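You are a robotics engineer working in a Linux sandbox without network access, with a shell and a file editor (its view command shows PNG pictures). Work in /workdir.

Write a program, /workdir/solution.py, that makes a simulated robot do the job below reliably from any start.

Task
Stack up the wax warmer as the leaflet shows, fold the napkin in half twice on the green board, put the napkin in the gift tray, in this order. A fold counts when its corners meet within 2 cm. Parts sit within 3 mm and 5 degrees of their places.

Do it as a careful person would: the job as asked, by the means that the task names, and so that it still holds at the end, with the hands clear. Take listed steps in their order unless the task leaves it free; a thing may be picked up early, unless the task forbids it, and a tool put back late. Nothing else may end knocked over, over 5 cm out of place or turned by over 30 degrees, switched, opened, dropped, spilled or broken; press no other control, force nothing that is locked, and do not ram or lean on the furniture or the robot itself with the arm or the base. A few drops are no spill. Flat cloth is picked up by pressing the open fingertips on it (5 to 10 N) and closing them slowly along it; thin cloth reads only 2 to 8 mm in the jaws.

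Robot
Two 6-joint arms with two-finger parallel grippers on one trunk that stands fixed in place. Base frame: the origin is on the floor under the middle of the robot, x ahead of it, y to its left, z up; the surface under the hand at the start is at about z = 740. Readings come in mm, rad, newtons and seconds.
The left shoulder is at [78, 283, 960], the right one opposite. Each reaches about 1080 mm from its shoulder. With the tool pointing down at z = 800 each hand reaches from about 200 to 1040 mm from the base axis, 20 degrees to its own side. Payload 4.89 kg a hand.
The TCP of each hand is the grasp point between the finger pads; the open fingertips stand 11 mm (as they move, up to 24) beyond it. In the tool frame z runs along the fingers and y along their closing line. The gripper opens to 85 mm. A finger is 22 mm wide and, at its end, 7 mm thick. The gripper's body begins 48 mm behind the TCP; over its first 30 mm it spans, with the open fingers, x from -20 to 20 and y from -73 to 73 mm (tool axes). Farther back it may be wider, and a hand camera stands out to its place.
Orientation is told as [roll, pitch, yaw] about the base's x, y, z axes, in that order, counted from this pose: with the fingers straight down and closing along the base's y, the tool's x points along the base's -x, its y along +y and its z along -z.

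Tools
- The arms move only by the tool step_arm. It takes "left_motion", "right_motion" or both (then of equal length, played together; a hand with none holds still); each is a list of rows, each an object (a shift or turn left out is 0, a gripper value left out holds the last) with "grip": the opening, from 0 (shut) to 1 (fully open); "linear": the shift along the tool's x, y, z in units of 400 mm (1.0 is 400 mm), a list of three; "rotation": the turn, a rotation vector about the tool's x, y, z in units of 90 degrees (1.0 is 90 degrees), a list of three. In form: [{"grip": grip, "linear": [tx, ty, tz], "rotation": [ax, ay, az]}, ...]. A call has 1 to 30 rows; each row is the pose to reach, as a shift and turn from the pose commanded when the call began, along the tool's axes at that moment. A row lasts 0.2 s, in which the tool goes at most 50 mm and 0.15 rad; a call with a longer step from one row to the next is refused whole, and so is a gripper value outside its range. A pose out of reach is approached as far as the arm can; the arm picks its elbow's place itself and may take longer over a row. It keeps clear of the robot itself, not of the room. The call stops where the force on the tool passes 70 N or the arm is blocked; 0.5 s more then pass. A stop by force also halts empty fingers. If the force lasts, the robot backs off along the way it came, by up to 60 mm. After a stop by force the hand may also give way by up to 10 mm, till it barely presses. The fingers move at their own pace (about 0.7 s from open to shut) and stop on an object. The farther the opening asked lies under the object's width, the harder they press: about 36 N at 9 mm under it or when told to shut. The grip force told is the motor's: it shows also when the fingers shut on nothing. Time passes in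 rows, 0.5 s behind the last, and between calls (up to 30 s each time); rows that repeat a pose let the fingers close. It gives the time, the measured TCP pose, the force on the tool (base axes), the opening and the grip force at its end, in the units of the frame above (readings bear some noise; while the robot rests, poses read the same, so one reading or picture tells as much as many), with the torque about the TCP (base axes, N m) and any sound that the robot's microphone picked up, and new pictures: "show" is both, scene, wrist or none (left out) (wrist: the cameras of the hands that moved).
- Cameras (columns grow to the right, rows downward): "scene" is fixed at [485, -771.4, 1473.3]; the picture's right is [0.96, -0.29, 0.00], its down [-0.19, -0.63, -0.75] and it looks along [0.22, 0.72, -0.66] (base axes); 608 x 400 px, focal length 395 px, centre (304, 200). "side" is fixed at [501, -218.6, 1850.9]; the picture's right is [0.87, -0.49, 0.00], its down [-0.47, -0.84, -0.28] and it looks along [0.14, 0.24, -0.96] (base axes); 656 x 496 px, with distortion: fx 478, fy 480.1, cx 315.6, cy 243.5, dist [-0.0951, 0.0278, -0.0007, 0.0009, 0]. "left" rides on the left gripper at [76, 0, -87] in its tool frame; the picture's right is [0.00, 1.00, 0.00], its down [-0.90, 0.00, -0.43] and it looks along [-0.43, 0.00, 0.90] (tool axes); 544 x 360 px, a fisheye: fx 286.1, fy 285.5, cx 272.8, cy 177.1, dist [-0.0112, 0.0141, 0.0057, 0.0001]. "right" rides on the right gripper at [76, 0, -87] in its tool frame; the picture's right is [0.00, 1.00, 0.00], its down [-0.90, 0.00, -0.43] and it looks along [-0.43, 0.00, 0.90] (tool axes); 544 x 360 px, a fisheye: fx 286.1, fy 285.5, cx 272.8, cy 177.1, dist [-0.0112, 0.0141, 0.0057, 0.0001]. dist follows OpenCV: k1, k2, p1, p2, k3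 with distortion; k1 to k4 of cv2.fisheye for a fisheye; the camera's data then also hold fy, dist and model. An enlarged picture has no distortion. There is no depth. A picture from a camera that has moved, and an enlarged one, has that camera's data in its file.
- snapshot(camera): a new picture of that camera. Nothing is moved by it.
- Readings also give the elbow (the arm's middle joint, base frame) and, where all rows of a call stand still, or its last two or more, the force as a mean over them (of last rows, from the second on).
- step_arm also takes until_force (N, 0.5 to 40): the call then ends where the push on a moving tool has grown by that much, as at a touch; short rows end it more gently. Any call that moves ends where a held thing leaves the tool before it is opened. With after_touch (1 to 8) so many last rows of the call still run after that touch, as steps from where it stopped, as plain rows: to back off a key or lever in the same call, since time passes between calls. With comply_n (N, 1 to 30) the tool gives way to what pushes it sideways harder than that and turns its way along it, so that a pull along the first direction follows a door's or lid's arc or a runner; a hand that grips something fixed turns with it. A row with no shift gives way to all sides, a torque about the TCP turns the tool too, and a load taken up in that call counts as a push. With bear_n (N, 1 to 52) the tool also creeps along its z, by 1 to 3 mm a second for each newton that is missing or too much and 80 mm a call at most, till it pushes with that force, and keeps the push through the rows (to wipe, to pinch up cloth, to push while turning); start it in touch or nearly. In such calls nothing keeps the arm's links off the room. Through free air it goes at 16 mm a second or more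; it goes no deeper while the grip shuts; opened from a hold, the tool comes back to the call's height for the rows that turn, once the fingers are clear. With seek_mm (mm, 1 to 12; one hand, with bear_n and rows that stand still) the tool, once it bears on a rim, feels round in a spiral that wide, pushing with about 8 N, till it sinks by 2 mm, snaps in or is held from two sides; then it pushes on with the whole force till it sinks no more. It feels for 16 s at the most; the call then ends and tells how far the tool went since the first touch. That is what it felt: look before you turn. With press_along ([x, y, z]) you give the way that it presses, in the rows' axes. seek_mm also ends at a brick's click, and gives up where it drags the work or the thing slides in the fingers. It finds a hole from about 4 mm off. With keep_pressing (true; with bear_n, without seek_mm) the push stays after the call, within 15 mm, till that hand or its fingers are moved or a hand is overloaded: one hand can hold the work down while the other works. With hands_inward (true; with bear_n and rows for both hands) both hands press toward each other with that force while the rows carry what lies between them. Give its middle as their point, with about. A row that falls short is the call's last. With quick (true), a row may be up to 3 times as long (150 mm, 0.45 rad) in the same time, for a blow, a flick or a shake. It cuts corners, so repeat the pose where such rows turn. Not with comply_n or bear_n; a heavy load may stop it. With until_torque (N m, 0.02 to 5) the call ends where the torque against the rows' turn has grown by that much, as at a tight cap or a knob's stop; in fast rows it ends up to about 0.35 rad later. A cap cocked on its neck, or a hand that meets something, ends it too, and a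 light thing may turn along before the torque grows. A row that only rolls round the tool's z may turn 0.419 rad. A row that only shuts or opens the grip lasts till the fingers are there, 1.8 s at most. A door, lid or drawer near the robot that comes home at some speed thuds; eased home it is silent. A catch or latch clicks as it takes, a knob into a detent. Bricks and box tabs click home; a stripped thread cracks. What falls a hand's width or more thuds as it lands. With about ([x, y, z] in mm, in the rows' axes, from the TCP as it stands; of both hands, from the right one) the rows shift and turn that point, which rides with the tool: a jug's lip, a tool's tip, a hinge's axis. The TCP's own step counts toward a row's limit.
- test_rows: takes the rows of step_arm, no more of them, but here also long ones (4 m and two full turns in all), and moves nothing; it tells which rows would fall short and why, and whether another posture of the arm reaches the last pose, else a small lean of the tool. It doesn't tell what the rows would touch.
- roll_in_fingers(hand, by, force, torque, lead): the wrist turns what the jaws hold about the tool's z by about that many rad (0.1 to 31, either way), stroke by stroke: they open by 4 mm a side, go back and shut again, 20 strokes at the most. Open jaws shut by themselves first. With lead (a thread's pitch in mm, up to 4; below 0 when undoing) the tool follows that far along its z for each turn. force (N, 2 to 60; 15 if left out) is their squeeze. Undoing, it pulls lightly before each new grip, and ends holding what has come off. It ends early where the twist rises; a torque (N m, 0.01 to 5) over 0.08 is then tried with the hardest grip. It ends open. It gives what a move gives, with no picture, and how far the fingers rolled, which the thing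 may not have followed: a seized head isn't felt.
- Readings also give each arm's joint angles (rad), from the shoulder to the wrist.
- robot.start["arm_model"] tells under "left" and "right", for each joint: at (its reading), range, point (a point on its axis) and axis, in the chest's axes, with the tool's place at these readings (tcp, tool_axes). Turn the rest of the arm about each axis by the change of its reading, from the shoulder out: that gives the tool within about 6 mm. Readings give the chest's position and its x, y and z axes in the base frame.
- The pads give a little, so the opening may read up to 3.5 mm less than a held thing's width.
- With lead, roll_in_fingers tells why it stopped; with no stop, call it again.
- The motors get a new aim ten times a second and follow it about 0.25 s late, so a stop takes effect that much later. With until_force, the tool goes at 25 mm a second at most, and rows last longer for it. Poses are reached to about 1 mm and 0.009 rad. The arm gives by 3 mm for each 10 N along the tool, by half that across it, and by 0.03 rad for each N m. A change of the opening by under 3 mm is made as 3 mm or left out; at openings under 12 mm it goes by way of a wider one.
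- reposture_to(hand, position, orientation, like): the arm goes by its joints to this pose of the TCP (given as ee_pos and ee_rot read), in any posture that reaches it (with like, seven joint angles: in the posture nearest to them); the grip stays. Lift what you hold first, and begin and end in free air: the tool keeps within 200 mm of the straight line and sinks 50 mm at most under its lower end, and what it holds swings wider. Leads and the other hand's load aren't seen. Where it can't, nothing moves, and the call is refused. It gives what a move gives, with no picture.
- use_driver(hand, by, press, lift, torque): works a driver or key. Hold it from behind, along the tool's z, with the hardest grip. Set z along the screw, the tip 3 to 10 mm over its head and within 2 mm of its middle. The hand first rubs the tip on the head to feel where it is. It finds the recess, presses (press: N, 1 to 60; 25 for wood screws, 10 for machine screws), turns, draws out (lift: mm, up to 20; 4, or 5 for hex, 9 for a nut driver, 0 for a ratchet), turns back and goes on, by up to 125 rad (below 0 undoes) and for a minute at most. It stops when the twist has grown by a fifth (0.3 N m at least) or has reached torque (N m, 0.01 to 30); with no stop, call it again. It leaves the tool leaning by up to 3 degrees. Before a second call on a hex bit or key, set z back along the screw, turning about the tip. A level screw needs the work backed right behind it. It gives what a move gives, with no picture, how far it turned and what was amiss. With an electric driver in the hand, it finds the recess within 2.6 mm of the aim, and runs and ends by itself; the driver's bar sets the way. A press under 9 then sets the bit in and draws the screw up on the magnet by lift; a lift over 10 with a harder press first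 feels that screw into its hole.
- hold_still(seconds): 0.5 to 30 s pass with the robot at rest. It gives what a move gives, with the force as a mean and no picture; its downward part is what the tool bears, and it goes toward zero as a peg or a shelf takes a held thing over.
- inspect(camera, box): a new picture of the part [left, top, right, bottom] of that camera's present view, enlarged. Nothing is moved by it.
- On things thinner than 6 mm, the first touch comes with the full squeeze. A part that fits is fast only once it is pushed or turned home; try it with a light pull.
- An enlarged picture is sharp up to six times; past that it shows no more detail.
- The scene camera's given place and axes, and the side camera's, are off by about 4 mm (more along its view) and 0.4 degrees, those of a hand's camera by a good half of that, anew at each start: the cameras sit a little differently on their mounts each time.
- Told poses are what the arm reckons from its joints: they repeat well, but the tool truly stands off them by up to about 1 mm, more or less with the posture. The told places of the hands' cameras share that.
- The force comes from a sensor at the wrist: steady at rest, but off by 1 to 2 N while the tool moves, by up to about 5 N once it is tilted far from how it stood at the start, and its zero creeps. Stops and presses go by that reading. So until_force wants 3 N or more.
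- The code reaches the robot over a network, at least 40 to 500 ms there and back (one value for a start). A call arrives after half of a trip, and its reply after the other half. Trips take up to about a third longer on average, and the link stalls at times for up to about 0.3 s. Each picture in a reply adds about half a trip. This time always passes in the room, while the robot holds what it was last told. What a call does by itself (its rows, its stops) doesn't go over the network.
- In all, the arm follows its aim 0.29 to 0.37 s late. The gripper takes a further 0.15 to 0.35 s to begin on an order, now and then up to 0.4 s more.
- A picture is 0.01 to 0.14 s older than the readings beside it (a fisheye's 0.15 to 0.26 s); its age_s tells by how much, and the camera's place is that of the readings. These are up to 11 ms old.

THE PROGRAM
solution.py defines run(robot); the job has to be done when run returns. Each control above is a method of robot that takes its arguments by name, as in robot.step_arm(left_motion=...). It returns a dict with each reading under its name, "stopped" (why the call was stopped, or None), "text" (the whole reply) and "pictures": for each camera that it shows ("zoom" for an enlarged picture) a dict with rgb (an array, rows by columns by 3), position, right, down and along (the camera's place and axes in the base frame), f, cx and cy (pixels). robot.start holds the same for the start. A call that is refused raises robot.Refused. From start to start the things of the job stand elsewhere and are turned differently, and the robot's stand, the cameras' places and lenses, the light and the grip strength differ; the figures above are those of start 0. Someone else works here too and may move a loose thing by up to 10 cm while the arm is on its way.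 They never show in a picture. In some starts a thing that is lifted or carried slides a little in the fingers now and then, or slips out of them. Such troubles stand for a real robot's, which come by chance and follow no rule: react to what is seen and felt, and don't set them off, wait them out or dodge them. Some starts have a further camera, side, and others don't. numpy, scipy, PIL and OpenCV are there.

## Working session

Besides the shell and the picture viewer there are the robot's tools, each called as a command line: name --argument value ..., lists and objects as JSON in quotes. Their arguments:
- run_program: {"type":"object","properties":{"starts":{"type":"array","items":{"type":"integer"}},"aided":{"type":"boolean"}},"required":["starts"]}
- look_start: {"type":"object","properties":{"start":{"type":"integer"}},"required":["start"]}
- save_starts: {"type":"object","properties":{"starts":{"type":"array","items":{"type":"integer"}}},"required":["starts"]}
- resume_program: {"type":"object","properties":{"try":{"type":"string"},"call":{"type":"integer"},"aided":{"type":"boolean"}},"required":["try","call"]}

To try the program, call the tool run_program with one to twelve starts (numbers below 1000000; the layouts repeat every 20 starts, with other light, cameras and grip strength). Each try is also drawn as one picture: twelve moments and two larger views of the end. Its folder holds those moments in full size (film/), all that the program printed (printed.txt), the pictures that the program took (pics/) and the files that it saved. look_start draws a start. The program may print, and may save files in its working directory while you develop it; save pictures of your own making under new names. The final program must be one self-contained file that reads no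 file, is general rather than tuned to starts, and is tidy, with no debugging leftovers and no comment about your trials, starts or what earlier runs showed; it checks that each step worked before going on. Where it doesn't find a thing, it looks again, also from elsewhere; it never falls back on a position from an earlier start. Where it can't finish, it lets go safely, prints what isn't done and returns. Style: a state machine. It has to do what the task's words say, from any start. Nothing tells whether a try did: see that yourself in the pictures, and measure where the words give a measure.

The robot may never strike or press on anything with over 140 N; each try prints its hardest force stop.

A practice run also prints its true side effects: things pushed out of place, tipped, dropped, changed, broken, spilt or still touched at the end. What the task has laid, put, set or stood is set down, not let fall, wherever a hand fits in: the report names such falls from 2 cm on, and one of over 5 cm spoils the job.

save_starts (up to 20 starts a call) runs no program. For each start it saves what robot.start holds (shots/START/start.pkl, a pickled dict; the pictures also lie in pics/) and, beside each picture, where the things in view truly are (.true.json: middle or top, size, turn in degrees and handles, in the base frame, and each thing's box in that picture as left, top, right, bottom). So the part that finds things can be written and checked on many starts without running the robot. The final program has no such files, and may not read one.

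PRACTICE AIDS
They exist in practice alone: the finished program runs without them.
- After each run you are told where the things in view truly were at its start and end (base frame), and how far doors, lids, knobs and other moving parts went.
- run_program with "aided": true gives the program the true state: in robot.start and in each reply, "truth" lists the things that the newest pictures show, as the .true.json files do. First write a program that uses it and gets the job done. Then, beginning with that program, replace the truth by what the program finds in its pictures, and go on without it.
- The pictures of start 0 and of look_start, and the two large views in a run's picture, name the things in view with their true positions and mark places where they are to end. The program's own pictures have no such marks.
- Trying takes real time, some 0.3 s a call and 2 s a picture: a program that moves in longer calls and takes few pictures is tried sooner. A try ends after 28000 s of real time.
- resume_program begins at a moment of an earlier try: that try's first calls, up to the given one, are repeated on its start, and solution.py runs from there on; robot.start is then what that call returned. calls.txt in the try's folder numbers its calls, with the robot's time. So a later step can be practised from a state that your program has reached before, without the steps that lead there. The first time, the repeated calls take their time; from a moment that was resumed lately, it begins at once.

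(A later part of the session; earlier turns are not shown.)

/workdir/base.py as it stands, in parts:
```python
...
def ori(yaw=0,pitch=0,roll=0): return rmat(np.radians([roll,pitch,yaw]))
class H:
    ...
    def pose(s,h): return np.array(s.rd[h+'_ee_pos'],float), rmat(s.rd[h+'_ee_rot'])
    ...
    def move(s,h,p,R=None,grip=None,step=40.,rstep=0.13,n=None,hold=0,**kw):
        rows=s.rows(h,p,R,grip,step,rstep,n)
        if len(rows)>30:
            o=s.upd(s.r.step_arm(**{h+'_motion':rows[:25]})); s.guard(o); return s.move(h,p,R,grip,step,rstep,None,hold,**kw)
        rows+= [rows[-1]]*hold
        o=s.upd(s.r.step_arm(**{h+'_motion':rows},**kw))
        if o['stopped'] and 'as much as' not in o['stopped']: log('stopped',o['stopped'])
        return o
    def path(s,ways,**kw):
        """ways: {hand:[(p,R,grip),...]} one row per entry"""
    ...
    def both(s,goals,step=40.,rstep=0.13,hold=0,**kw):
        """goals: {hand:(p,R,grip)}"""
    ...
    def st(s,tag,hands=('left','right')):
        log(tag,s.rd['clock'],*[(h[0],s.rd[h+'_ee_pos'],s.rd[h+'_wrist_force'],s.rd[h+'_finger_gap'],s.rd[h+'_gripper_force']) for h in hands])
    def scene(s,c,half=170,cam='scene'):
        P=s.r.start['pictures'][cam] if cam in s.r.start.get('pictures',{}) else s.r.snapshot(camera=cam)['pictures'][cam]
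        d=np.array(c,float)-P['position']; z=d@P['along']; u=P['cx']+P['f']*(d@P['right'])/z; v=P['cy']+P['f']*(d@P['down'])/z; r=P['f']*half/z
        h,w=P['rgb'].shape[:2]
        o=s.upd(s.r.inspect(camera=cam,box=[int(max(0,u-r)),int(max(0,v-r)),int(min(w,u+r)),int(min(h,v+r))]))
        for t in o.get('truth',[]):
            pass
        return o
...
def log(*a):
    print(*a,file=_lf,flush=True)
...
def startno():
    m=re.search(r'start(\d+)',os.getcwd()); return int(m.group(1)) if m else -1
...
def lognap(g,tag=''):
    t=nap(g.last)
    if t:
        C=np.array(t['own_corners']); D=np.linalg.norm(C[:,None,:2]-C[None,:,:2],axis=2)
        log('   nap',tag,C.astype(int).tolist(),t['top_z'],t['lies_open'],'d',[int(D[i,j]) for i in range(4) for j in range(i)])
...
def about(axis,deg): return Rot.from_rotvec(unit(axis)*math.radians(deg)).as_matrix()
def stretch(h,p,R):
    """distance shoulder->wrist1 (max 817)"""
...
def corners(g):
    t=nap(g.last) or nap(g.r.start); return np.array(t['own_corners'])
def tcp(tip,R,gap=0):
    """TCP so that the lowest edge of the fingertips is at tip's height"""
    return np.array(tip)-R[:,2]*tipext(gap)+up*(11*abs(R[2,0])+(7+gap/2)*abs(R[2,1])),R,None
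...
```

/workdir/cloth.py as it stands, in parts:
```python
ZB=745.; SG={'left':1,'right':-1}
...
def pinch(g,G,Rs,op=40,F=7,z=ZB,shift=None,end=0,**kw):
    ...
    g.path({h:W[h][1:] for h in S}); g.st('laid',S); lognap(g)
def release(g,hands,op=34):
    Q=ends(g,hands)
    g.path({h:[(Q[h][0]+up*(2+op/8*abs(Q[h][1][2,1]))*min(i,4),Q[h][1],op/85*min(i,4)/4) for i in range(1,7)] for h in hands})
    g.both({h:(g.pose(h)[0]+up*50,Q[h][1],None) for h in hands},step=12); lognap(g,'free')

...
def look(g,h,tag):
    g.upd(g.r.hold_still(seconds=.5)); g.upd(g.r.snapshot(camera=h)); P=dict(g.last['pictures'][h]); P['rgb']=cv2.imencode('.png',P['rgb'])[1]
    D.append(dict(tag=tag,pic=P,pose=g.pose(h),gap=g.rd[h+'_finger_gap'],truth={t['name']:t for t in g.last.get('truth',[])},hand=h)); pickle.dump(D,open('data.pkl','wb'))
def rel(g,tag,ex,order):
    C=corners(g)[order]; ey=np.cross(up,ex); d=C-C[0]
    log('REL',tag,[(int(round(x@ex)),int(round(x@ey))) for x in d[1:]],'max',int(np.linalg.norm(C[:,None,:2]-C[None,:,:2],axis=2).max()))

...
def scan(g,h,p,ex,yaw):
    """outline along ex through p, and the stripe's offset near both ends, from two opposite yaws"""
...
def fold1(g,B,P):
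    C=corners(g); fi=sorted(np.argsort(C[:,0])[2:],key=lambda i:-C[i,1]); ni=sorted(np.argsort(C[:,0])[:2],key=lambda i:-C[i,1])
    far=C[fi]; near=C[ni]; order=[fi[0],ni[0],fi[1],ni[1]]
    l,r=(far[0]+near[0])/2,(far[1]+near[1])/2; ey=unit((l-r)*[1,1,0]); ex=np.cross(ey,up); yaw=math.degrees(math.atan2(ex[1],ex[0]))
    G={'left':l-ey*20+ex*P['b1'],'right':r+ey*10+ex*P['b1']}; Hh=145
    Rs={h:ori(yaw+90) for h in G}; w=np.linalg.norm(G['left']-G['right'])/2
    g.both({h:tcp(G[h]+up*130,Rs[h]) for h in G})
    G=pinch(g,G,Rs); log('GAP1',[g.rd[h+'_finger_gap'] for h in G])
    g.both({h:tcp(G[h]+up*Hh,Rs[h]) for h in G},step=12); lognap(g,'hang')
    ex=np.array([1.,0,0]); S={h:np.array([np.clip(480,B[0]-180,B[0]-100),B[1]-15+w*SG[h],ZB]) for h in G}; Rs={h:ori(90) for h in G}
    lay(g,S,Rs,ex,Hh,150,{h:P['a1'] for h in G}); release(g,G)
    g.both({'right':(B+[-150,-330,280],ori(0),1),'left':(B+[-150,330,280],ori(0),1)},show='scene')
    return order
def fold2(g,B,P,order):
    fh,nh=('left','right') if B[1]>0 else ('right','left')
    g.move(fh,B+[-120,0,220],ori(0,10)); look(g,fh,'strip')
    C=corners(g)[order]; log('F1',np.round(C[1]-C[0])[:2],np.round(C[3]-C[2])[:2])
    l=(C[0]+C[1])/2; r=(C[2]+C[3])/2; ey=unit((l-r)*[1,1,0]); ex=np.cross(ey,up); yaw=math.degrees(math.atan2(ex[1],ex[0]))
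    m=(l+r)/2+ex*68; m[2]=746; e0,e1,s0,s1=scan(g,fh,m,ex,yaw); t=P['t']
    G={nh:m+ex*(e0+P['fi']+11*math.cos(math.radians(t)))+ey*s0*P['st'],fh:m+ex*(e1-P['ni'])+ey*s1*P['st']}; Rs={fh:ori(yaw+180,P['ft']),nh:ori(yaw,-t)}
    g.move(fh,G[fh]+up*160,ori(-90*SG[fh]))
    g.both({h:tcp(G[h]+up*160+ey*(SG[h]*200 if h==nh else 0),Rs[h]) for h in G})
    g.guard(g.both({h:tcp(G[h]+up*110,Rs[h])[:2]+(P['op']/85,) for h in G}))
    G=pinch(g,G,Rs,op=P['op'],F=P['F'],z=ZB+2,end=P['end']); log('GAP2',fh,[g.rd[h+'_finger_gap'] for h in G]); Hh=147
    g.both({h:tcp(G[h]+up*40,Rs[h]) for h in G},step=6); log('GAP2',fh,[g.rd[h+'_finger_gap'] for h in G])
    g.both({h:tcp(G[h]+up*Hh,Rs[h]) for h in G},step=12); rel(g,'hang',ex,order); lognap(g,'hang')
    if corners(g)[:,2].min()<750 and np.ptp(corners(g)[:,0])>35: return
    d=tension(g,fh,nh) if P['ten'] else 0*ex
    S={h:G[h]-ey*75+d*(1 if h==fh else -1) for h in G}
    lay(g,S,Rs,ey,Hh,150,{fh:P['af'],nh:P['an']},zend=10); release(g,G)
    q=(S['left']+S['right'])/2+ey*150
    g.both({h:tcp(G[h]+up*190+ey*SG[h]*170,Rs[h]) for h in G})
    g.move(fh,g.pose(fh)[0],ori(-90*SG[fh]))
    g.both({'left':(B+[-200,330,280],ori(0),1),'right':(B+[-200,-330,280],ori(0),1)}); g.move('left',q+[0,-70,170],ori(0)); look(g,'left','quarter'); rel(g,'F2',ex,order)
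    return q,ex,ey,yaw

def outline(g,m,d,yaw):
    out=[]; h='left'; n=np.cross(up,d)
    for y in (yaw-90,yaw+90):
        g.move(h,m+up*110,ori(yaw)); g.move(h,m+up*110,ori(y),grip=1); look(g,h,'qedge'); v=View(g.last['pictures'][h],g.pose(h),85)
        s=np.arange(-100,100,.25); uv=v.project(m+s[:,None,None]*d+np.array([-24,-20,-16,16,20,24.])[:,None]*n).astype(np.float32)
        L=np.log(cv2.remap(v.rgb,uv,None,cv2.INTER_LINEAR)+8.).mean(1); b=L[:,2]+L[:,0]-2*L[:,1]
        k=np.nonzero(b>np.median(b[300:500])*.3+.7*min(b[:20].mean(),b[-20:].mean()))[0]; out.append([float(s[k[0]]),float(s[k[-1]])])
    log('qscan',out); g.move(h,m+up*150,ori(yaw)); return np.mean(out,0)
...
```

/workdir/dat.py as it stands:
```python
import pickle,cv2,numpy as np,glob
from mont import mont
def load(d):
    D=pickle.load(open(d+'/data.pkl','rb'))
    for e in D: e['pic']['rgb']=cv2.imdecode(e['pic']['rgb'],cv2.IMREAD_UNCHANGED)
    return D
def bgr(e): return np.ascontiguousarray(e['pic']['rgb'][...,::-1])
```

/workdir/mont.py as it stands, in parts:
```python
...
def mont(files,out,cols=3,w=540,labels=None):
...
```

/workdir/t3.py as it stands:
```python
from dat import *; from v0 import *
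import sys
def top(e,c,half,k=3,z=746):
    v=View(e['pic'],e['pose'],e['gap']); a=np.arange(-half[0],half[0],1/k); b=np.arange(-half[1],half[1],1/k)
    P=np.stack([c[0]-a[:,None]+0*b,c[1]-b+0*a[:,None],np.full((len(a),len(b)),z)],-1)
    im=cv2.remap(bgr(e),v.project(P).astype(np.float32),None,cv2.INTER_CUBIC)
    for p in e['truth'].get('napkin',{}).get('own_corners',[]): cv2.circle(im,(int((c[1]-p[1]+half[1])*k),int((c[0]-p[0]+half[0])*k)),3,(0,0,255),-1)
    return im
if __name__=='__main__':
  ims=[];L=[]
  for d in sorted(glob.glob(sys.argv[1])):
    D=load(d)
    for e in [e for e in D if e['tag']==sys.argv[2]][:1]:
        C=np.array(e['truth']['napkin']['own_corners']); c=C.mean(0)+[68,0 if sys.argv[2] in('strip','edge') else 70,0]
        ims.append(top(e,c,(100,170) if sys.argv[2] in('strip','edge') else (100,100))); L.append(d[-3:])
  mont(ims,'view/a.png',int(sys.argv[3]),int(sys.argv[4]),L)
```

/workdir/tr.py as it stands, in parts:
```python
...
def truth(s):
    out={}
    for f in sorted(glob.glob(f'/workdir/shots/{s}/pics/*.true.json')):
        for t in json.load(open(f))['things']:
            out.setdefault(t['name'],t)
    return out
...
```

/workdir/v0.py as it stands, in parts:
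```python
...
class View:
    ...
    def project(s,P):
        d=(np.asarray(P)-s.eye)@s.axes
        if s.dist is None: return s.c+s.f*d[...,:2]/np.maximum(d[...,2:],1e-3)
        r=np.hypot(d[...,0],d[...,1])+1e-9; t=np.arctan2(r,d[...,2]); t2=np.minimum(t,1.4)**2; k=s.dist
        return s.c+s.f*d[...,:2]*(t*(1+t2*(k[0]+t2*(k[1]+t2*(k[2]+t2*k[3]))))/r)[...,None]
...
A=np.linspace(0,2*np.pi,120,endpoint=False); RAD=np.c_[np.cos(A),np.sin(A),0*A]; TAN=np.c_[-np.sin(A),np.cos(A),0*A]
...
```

View /workdir/view/a.png

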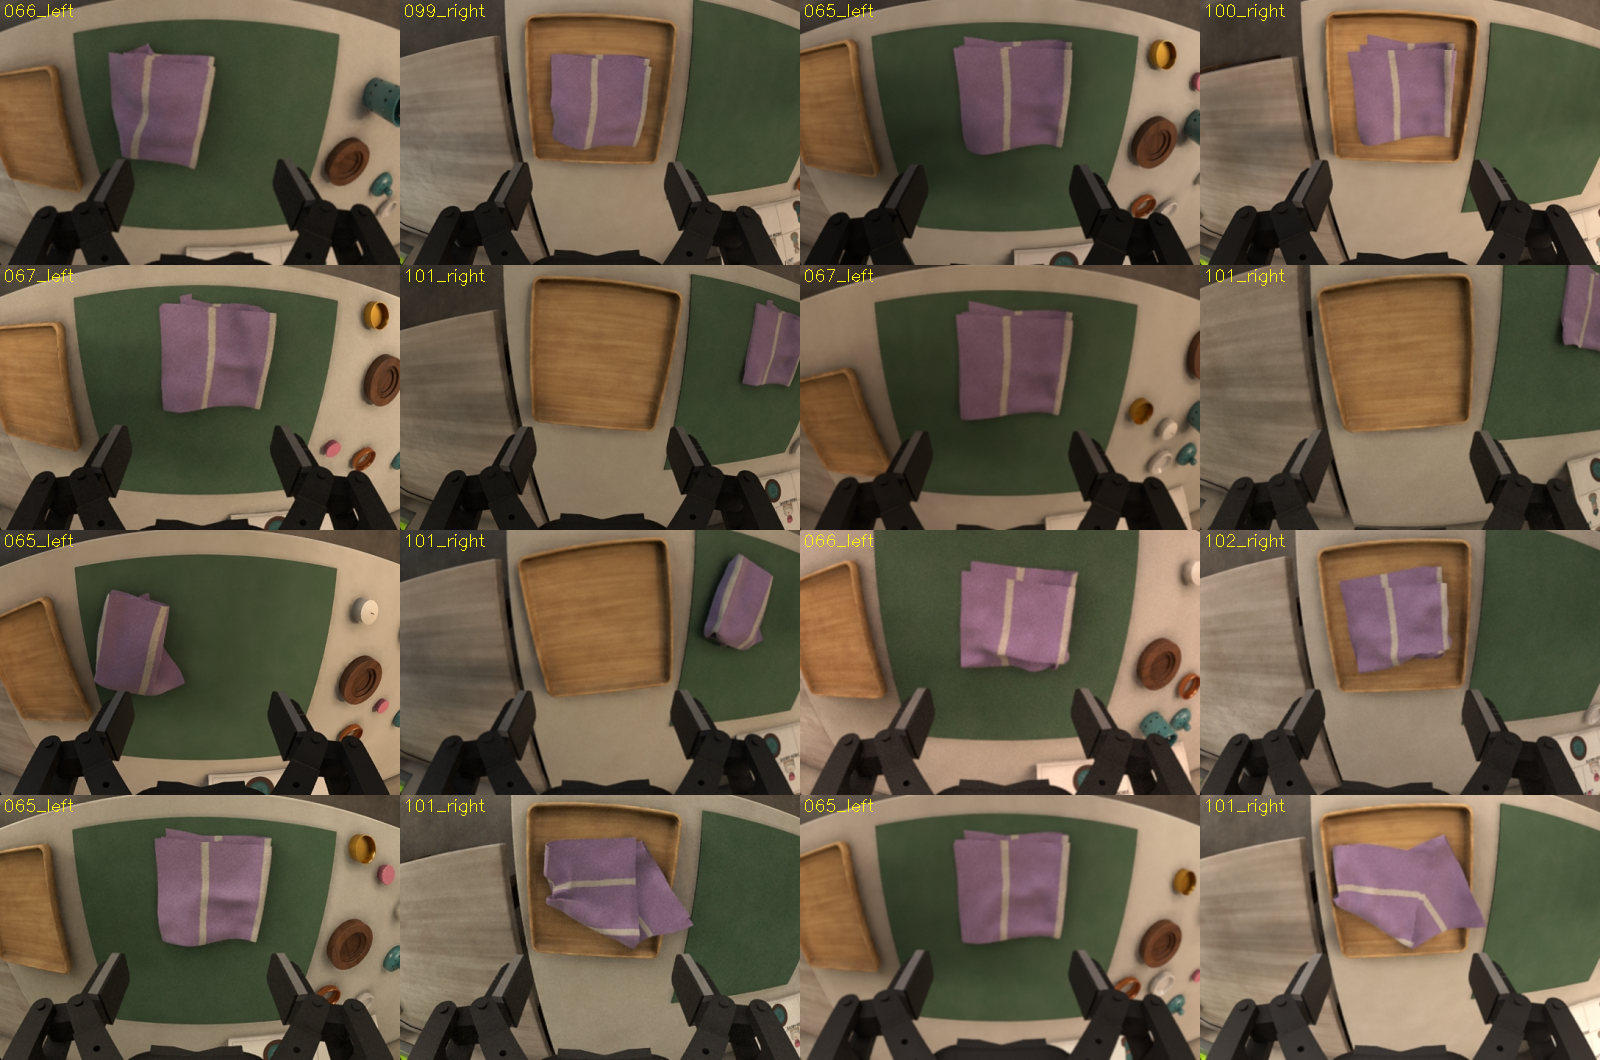

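```bash
cd /workdir && for r in 023_start481 023_start526 022_start401 022_start469; do echo $r; grep -A4 -E "^laid" runs/$r/log.txt | sed -n '7,11p' | cut -c1-130; done; python3 -c "import mujoco" 2>&1 | tail -1; for n in 008 010 013; do d=$(ls -d runs/${n}_* | head -1); echo "== $d"; grep -vE "^\s*(log|g.st)" $d/solution.py | tail -22 | cut -c1-220; done
```

```text
023_start481
laid 107.5 ('r', [561.2, 56.6, 866.3], [0.6, 1.6, -1.3], 2.0, 35.0) ('l', [683.8, 37.7, 874.0], [-0.4, -0.1, -0.7], 2.4, 34.0)
   nap  [[556, 21, 745], [559, -22, 748], [562, -10, 745], [557, 14, 745]] 864.0 0.14 d [43, 31, 12, 7, 36, 24]
   nap free [[557, 5, 747], [564, -47, 745], [563, -6, 745], [558, 6, 745]] 786.0 0.23 d [52, 12, 41, 1, 53, 13]
REL F2 [(-1, -1), (5, -12), (6, -53)] max 53
qscan [[-100.0, 7.5], [-100.0, 6.0]]
023_start526
laid 98.2 ('r', [559.9, -41.8, 908.9], [-0.1, 0.0, 0.7], 2.4, 36.9) ('l', [681.2, -64.3, 918.8], [-0.4, -0.3, -0.3], 1.5, 36.7)
   nap  [[570, -49, 758], [571, -75, 768], [576, -72, 763], [567, -50, 760]] 910.0 0.1 d [26, 23, 5, 3, 25, 23]
   nap free [[576, -44, 745], [582, -75, 746], [595, -75, 745], [584, -46, 744]] 784.0 0.2 d [31, 36, 13, 8, 29, 31]
REL F2 [(-8, 2), (11, -29), (-2, -29)] max 36
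qscan [[-100.0, 99.75], [-100.0, 99.75]]
022_start401
laid 108.5 ('r', [557.3, 44.9, 877.8], [-2.7, -1.2, -2.3], 2.9, 22.2) ('l', [683.1, 33.6, 881.5], [-1.1, 0.2, -0.5], 2.5, 22.9)
   nap  [[550, 19, 745], [561, -1, 745], [575, -4, 745], [559, 18, 744]] 877.0 0.1 d [22, 33, 14, 9, 19, 27]
   nap free [[554, 20, 745], [565, -13, 747], [575, -1, 745], [566, 8, 745]] 770.0 0.21 d [34, 29, 15, 16, 21, 12]
REL F2 [(-12, 12), (9, -9), (-1, -21)] max 34
qscan [[np.float64(-110.0), np.float64(3.75)], [np.float64(-110.0), np.float64(-3.25)]]
022_start469
laid 120.3 ('r', [613.8, 44.3, 876.5], [1.7, 0.9, -0.3], 3.0, 34.6) ('l', [738.9, 34.5, 881.3], [-2.0, 0.8, 0.4], 2.2, 34.6)
   nap  [[603, 11, 745], [614, -9, 745], [623, -7, 745], [612, 7, 745]] 876.0 0.1 d [22, 26, 9, 9, 16, 17]
   nap free [[602, 6, 745], [608, -5, 746], [620, -1, 746], [613, 4, 745]] 806.0 0.17 d [12, 19, 12, 11, 10, 8]
REL F2 [(-11, 2), (7, -5), (-5, -9)] max 19
qscan [[np.float64(-110.0), np.float64(-2.25)], [np.float64(-85.25), np.float64(-3.75)]]
== runs/008_start2
    Q={h:g.pose(h) for h in G}; inw=P['op']/2
    gaps=[28,24,20,16,12,6,0,0,0]
    sh={h:-ey*sg[h]*inw for h in G}
    g.path({h:[(Q[h][0]+sh[h]*(1-x/P['op']),Q[h][1],x/85) for x in gaps] for h in G},bear_n=7,show='wrist'); g.st('shut'); lognap(g)
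    C=corners(g);near=sorted(C[np.argsort(C[:,0])[:2]],key=lambda c:-c[1])
    D={'left':near[0]+ex*e-ey*ins,'right':near[1]+ex*e+ey*ins}
    for h in G: G[h]=G[h]+sh[h]; D[h]=D[h]+sh[h]
    def arc(a,b,n):
        W={}
        for h in G:
            W[h]=[]
            for t in np.linspace(a,b,n+1)[1:]:
                q=G[h]+(D[h]-G[h])*t; q[2]=746+np.interp(t,[0,.05,.25,.5,.85,1],[0,20,P['H'],P['H'],22,6])
                W[h].append(at(q,P['a1']*min(1,t*2)))
        return W
    for a,b in [(0,.6),(.6,1)]:
        g.path(arc(a,b,int((b-a)*30))); g.st('arc'); g.scene(cen+[-60,0,0],160); lognap(g)
    Q={h:g.pose(h) for h in G}
    g.path({h:[(Q[h][0]-sh[h]*min(i,4)/4,Q[h][1],op*1.2*min(i,4)/4) for i in range(1,7)] for h in G},show='wrist'); lognap(g)
    g.both({h:(g.pose(h)[0]-Q[h][1][:,2]*60,Q[h][1],None) for h in G},step=10)
    g.both({h:(g.pose(h)[0]+up*150,Rb,None) for h in G})
    g.both({'left':(cen+[-100,400,300],ori(-90),1),'right':(cen+[-70,0,130],ori(90),1)}); robot.snapshot(camera='right'); lognap(g)
== runs/010_start2
exec(open('/workdir/base.py').read()); exec(open('/workdir/cloth.py').read())
def run(robot):
    g=H(robot); v=startno()//20
    P=[dict(fi=15,ni=15,ft=0,nt=-30,op=40,F=7),dict(fi=12,ni=12,ft=8,nt=-22,op=50,F=9),dict(fi=15,ni=20,ft=0,nt=-38,op=50,F=7)][v%3]; log(P)
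    B=np.array(thing(g,'green board')['top'])
    fold1(g,B); fold2(g,B,P)
== runs/013_start2
exec(open('/workdir/base.py').read()); exec(open('/workdir/cloth.py').read())
def run(robot):
    g=H(robot); v=counter(); g.upd(robot.hold_still(seconds=.5))
    P=[dict(at=[710,-180],yaw=0,op=45,H=150),dict(at=[710,-180],yaw=0,op=45,H=60),dict(at=[710,-172],yaw=90,op=45,H=150)][v%3]; log(P)
    Tr=np.array([684,-377,745.])
    Rs={'right':ori(P['yaw'])}
    G=pinch(g,{'right':np.array(P['at']+[0.])},Rs,op=P['op'],z=765,show='wrist'); q=G['right']; q[2]=745
    g.move('left',[600,50,900],ori(-70,-45))
    g.move('right',tcp(q+up*P['H'],Rs['right'])[0],step=12); robot.snapshot(camera='left'); g.scene(q+up*60,150); lognap(g,'hang')
    if P['H']>100:
        S=Tr+[0,70,0]
        g.move('right',tcp(S+up*(P['H']+15),Rs['right'])[0],step=15,hold=3)
        g.move('right',tcp(S+up*(P['H']-5),Rs['right'])[0],step=10)
        lay(g,{'right':S},Rs,np.array([0,-1.,0]),P['H']-5,125,zend=15)
    else:
        g.move('right',tcp(Tr+[0,10,P['H']],Rs['right'])[0],step=10); g.scene(Tr,150); lognap(g)
        g.move('right',tcp(Tr+[0,-62,15],Rs['right'])[0],step=8)
    release(g,['right'])
    g.move('right',Tr+[30,0,140],ori(0),grip=1,show='wrist'); lognap(g)
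```

```bash
cd /workdir && cat > t4.py <<'E'
import re,glob,sys,numpy as np
for d in sorted(glob.glob(sys.argv[1])):
    L=open(d+'/log.txt').read().split('F1 [')[0]; out=[]
    for m in re.finditer(r'nap (\w*) (\[\[.*?\]\]) (\S+)',L):
        C=np.array(eval(m.group(2))); out.append('%s %s %s top%d'%(m.group(1)[:4],(C[0]-C[3]).tolist(),(C[1]-C[2]).tolist(),float(m.group(3))))
    print(d[-3:],' | '.join(out[1:]).replace(', ',','))
E
python3 t4.py 'runs/02[23]*'; grep -h -i -m3 "short\|clear" runs/023_start526/calls.txt | head; sed -n '38,44p' runs/023_start526/calls.txt
```

```text
401 hang [-13,5,-6] [0,3,1] top900 | prel [0,3,2] [-3,3,7] top900 |  [-7,3,0] [2,4,0] top765 | free [-6,3,0] [2,3,0] top758
402 hang [-21,3,-5] [0,2,0] top900 | prel [-6,4,0] [1,2,6] top902 |  [-6,4,0] [-2,3,0] top766 | free [-6,3,0] [-2,2,0] top756
425 hang [-9,4,-4] [-4,1,0] top900 | prel [-3,4,0] [0,2,6] top901 |  [-6,4,0] [-3,3,0] top766 | free [-6,4,0] [-3,3,0] top756
427 hang [-16,3,-4] [0,3,2] top900 | prel [-8,5,0] [0,2,6] top901 |  [-5,3,0] [0,3,1] top767 | free [-4,4,0] [0,4,0] top757
446 hang [-9,3,-6] [0,2,1] top899 | prel [0,2,2] [-1,2,8] top899 |  [-4,2,0] [1,4,1] top766 | free [-4,2,0] [1,3,0] top758
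450 hang [-4,3,-5] [0,2,1] top899 | prel [-7,3,2] [0,2,8] top898 |  [-4,2,0] [0,3,1] top765 | free [-4,2,0] [0,3,0] top757
469 hang [-13,5,-3] [-2,2,0] top899 | prel [-3,4,1] [0,3,5] top901 |  [-4,4,1] [-2,3,0] top766 | free [-4,4,1] [-2,3,0] top757
473 hang [-7,4,-4] [0,2,1] top899 | prel [-1,3,0] [0,2,5] top901 |  [-7,3,0] [0,2,1] top766 | free [-7,3,0] [0,2,0] top757
481 hang [-9,4,-4] [-1,2,0] top899 | prel [-1,3,9] [-8,2,16] top894 |  [3,3,0] [6,3,1] top765 | free [3,3,0] [6,4,0] top759
482 hang [-15,3,-3] [-1,2,1] top901 | prel [0,1,6] [-3,0,16] top894 |  [-7,4,0] [-3,2,1] top765 | free [-6,4,0] [-3,2,1] top756
505 hang [-8,4,-5] [-1,2,0] top899 | prel [-1,2,9] [-9,2,15] top894 |  [-7,4,0] [-1,2,1] top765 | free [-7,4,0] [-2,2,1] top756
507 hang [-14,4,-4] [0,3,1] top900 | prel [-1,1,6] [-8,1,15] top894 |  [-6,4,0] [-2,3,1] top764 | free [-6,5,0] [-2,2,1] top756
526 hang [-11,3,-4] [0,2,1] top899 | prel [-1,3,9] [-7,3,16] top894 |  [-6,1,0] [5,1,1] top764 | free [-7,1,0] [4,1,0] top757
530 hang [-15,4,-3] [0,3,1] top901 | prel [-1,2,9] [-7,2,15] top893 |  [4,2,0] [7,3,1] top765 | free [4,3,0] [8,3,0] top759
549 hang [-13,5,-5] [0,3,0] top900 | prel [0,2,5] [-2,2,11] top898 |  [-9,1,0] [1,2,1] top764 | free [-8,2,0] [1,1,0] top757
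553 hang [-4,4,-5] [-1,2,0] top900 | prel [0,3,5] [-8,3,11] top897 |  [-9,3,0] [-2,2,1] top766 | free [-9,3,0] [-2,2,1] top756
38 94.3 s step_arm
39 97.0 s step_arm
40 98.2 s step_arm
41 100.4 s step_arm
42 101.5 s step_arm
43 103.8 s step_arm
44 107.2 s step_arm
```

```bash
cd /workdir && cat > t5.py <<'E'
from t3 import *
ims=[]
for d in ['runs/023_start481','runs/023_start530']:
    D=load(d); e=[e for e in D if e['tag']=='edge'][0]
    C=np.array(e['truth']['napkin']['own_corners']); c=C.mean(0)+[62,0,0]
    im=top(e,c,(85,120),k=5); g=cv2.GaussianBlur(im.astype(np.float32),(0,0),2.5)
    m=np.median(g[300:600,300:500].reshape(-1,3),0); ims+=[np.clip((g-m)*5+128,0,255).astype(np.uint8)]
mont(ims,'view/a.png',2,800)
E
python3 t5.py
```

```text
(no output)
```

View /workdir/view/a.png

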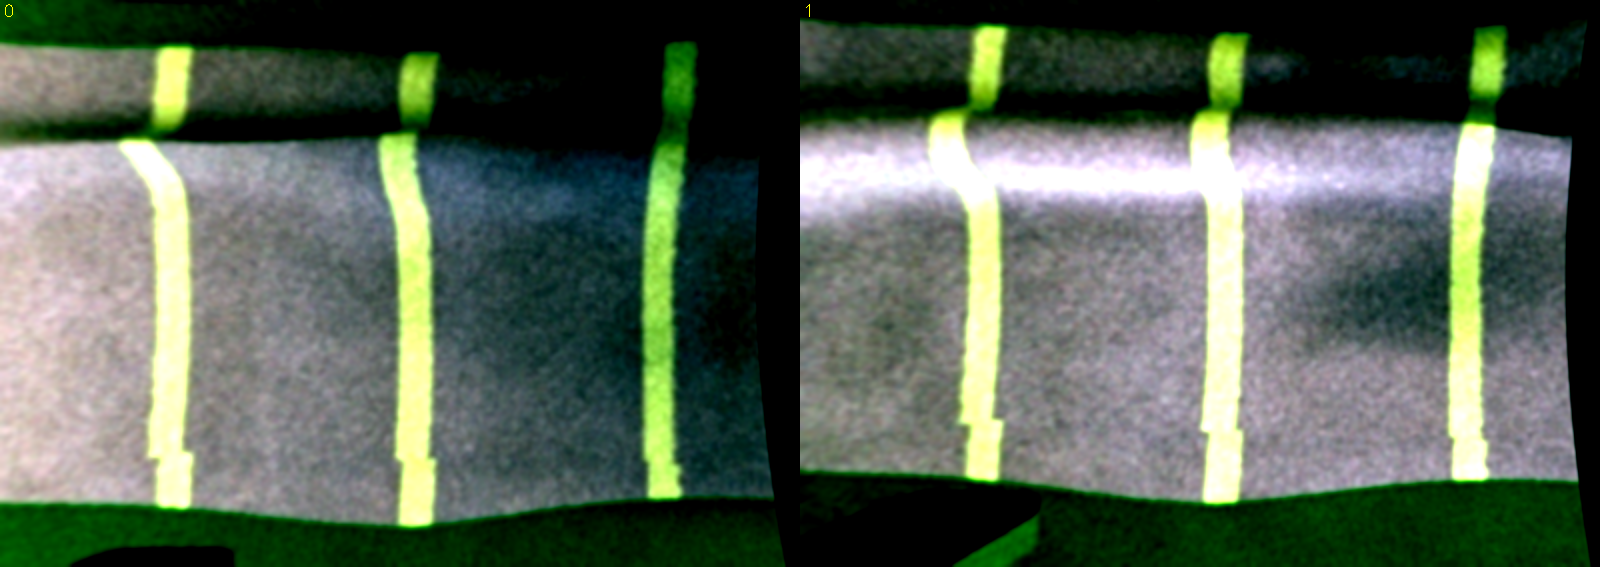

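```bash
cd /workdir && python3 - <<'E'
s=open('cloth.py').read()
i=s.index('def lay'); j=s.index('def release')
s=s[:i]+'''def layway(S,Rs,dv,Hh,L,A,zb=ZB,zend=7,n=24):
    ax=np.cross(up,dv); W={}
    for h in S:
        W[h]=[]
        for t in np.linspace(0,1,n+1):
            q=S[h]+dv*t*L; q[2]=zb+np.interp(t,[0,.4,1],[Hh,Hh*.72,zend])
            W[h].append(tcp(q,about(ax,A[h])@Rs[h]))
    return W
def worst(W): return max(stretch(h,*w[:2]) for h in W for w in W[h])
def lay(g,W):
    g.both({h:W[h][0] for h in W},step=12,rstep=.08,hold=4); lognap(g,'prelay')
    g.path({h:W[h][1:] for h in W}); g.st('laid',W); lognap(g)
    if max(np.linalg.norm(g.pose(h)[0]-W[h][-1][0]) for h in W)>8: log('SHORT',g.last['text'][:300])
'''+s[j:]
s=s.replace('''    lay(g,S,Rs,ex,Hh,150,{h:P['a1'] for h in G}); release(g,G)''','''    for a in range(P['a1'],-1,-5):
        W=layway(S,Rs,ex,Hh-3,150,{h:a for h in G})
        if worst(W)<803: break
    log('TILT',a); lay(g,W); release(g,G)''')
s=s.replace("fh,nh=('left','right') if B[1]>0 else ('right','left')","fh,nh='right','left'")
s=s.replace("g.move(fh,B+[-120,0,220],ori(0,10)); look(g,fh,'strip')","g.move(nh,B+[-120,0,220],ori(0,10)); look(g,nh,'strip')")
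s=s.replace("e0,e1,s0,s1=scan(g,fh,m,ex,yaw)","e0,e1,s0,s1=scan(g,nh,m,ex,yaw); g.move(nh,m+[-60,250,170],ori(0)); s0+=P['dy']; s1+=P['dy']")
i=s.index("    if corners(g)[:,2].min()<750"); j=s.index('def outline')
s=s[:i]+'''    w=np.linalg.norm(G[fh]-G[nh])/2; Rs={fh:ori(180,P['ft']),nh:ori(0,-t)}; ex=np.array([1.,0,0]); ey=np.array([0,1.,0])
    for x in np.linspace(np.clip(P['tray'][0],B[0]-85,B[0]+85),B[0]-85,12):
        S={fh:np.array([x+w,B[1]-145+P['L'],ZB]),nh:np.array([x-w,B[1]-145+P['L'],ZB])}
        W=layway(S,Rs,-ey,Hh-3,P['L'],{fh:P['af'],nh:P['an']},zend=10)
        if worst(W)<803: break
    log('TILT x short',round(P['tray'][0]-x)); lay(g,W); release(g,G)
    q=(S['left']+S['right'])/2-ey*P['L']
    g.both({fh:(g.pose(fh)[0]+[0,-150,100],ori(90),None),nh:(g.pose(nh)[0]+[0,0,100],ori(0),None)})
    g.both({'right':(B+[-100,-480,280],ori(0),1)}); g.move('left',q+[0,70,170],ori(0,-10),grip=1); look(g,'left','quarter'); rel(g,'F2',ex,order)
    return q,ex,ey,0
def carry(g,B,P,order,q,ex,ey,yaw):
    m=q+ey*60; m[2]=750; d=-ey; v=View(g.last['pictures']['left'],g.pose('left'),85)
    s=np.arange(0,100,.25); uv=v.project(m+s[:,None,None]*d+np.array([-10,0,10.])[:,None]*ex).astype(np.float32)
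    L=np.log(cv2.remap(v.rgb,uv,None,cv2.INTER_LINEAR)+8.).mean(1); b=L[:,2]+L[:,0]-2*L[:,1]
    e=s[np.nonzero(b>np.median(b[:150])*.3+.7*b[-40:].mean())[0][-1]]; log('qscan',e)
    g.move('left',B+[-200,330,280],ori(0)); op=P['cop']
    h='right'; G={h:m+d*(e-P['ci']+op/2)}; Rs={h:ori(0)}
    g.move(h,G[h]+up*130,Rs[h]); G=pinch(g,G,Rs,op=op,shift=-d*op/2); log('GAP3',g.rd['right_finger_gap']); rel(g,'pinch3',ex,order)
    T=np.array(P['tray']); p0=G[h]; p3=np.array([T[0],T[1]-58,ZB]); n=int(np.linalg.norm(p3-p0)/9); W=[]; a=P['a3']
    for t in np.linspace(0,1,n+1)[1:]:
        p=p0+(p3-p0)*[min(1,t*2),t,0]; s=t*n*9
        W.append(tcp(p+up*np.interp(s,[0,40,n*9-60,n*9],[0,P['dz'],P['dz'],14]),about([1,0,0],a*min(1,t*4))@ori(0)))
    for i in range(0,n,10): g.path({h:W[i:i+10]}); g.scene(g.pose(h)[0]+[0,40,-40],150); rel(g,'drag',ex,order)
    release(g,G)
    g.move(h,T+[0,0,200],ori(0),grip=1); look(g,h,'end'); rel(g,'F3',ex,order); log('INTRAY',np.round(corners(g).mean(0)-T))
'''
open('cloth.py','w').write(s)
open('solution.py','w').write('''exec(open('/workdir/base.py').read()); exec(open('/workdir/cloth.py').read())
def run(robot):
    g=H(robot); v=startno()//20%4
    P=dict(b1=0,fi=9,ni=12,t=20,ft=-5,op=40,F=7,a1=30,an=0,af=35,end=0,st=1,ci=22,cop=42,dz=50,dy=14,L=190,a3=0)
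    P.update([dict(),dict(af=0,a3=30),dict(dy=0,af=45,an=25,a3=30),dict(af=25,an=-15,dy=17)][v]); log(P)
    import sys; sys.path.insert(0,'/workdir'); import tr; T=tr.truth(startno()%20); P['tray']=T['gift tray'].get('top') or T['gift tray']['centre']
    B=np.array(T['green board']['top'])
    order=fold1(g,B,P); carry(g,B,P,order,*fold2(g,B,P,order))
''')
E
python3 - <<'E'
import os; os.chdir('/workdir/view')
exec(open('/workdir/base.py').read())
print((about([1,0,0],30)@ori(0))[:,2], about(np.cross(up,[0,-1,0]),30)@[0,0,-1], ori(180,-5)[:,2])
E
```

```text
[ 0.         0.5       -0.8660254] [ 0.         0.5       -0.8660254] [-8.71557427e-02  1.06735001e-17 -9.96194698e-01]
```

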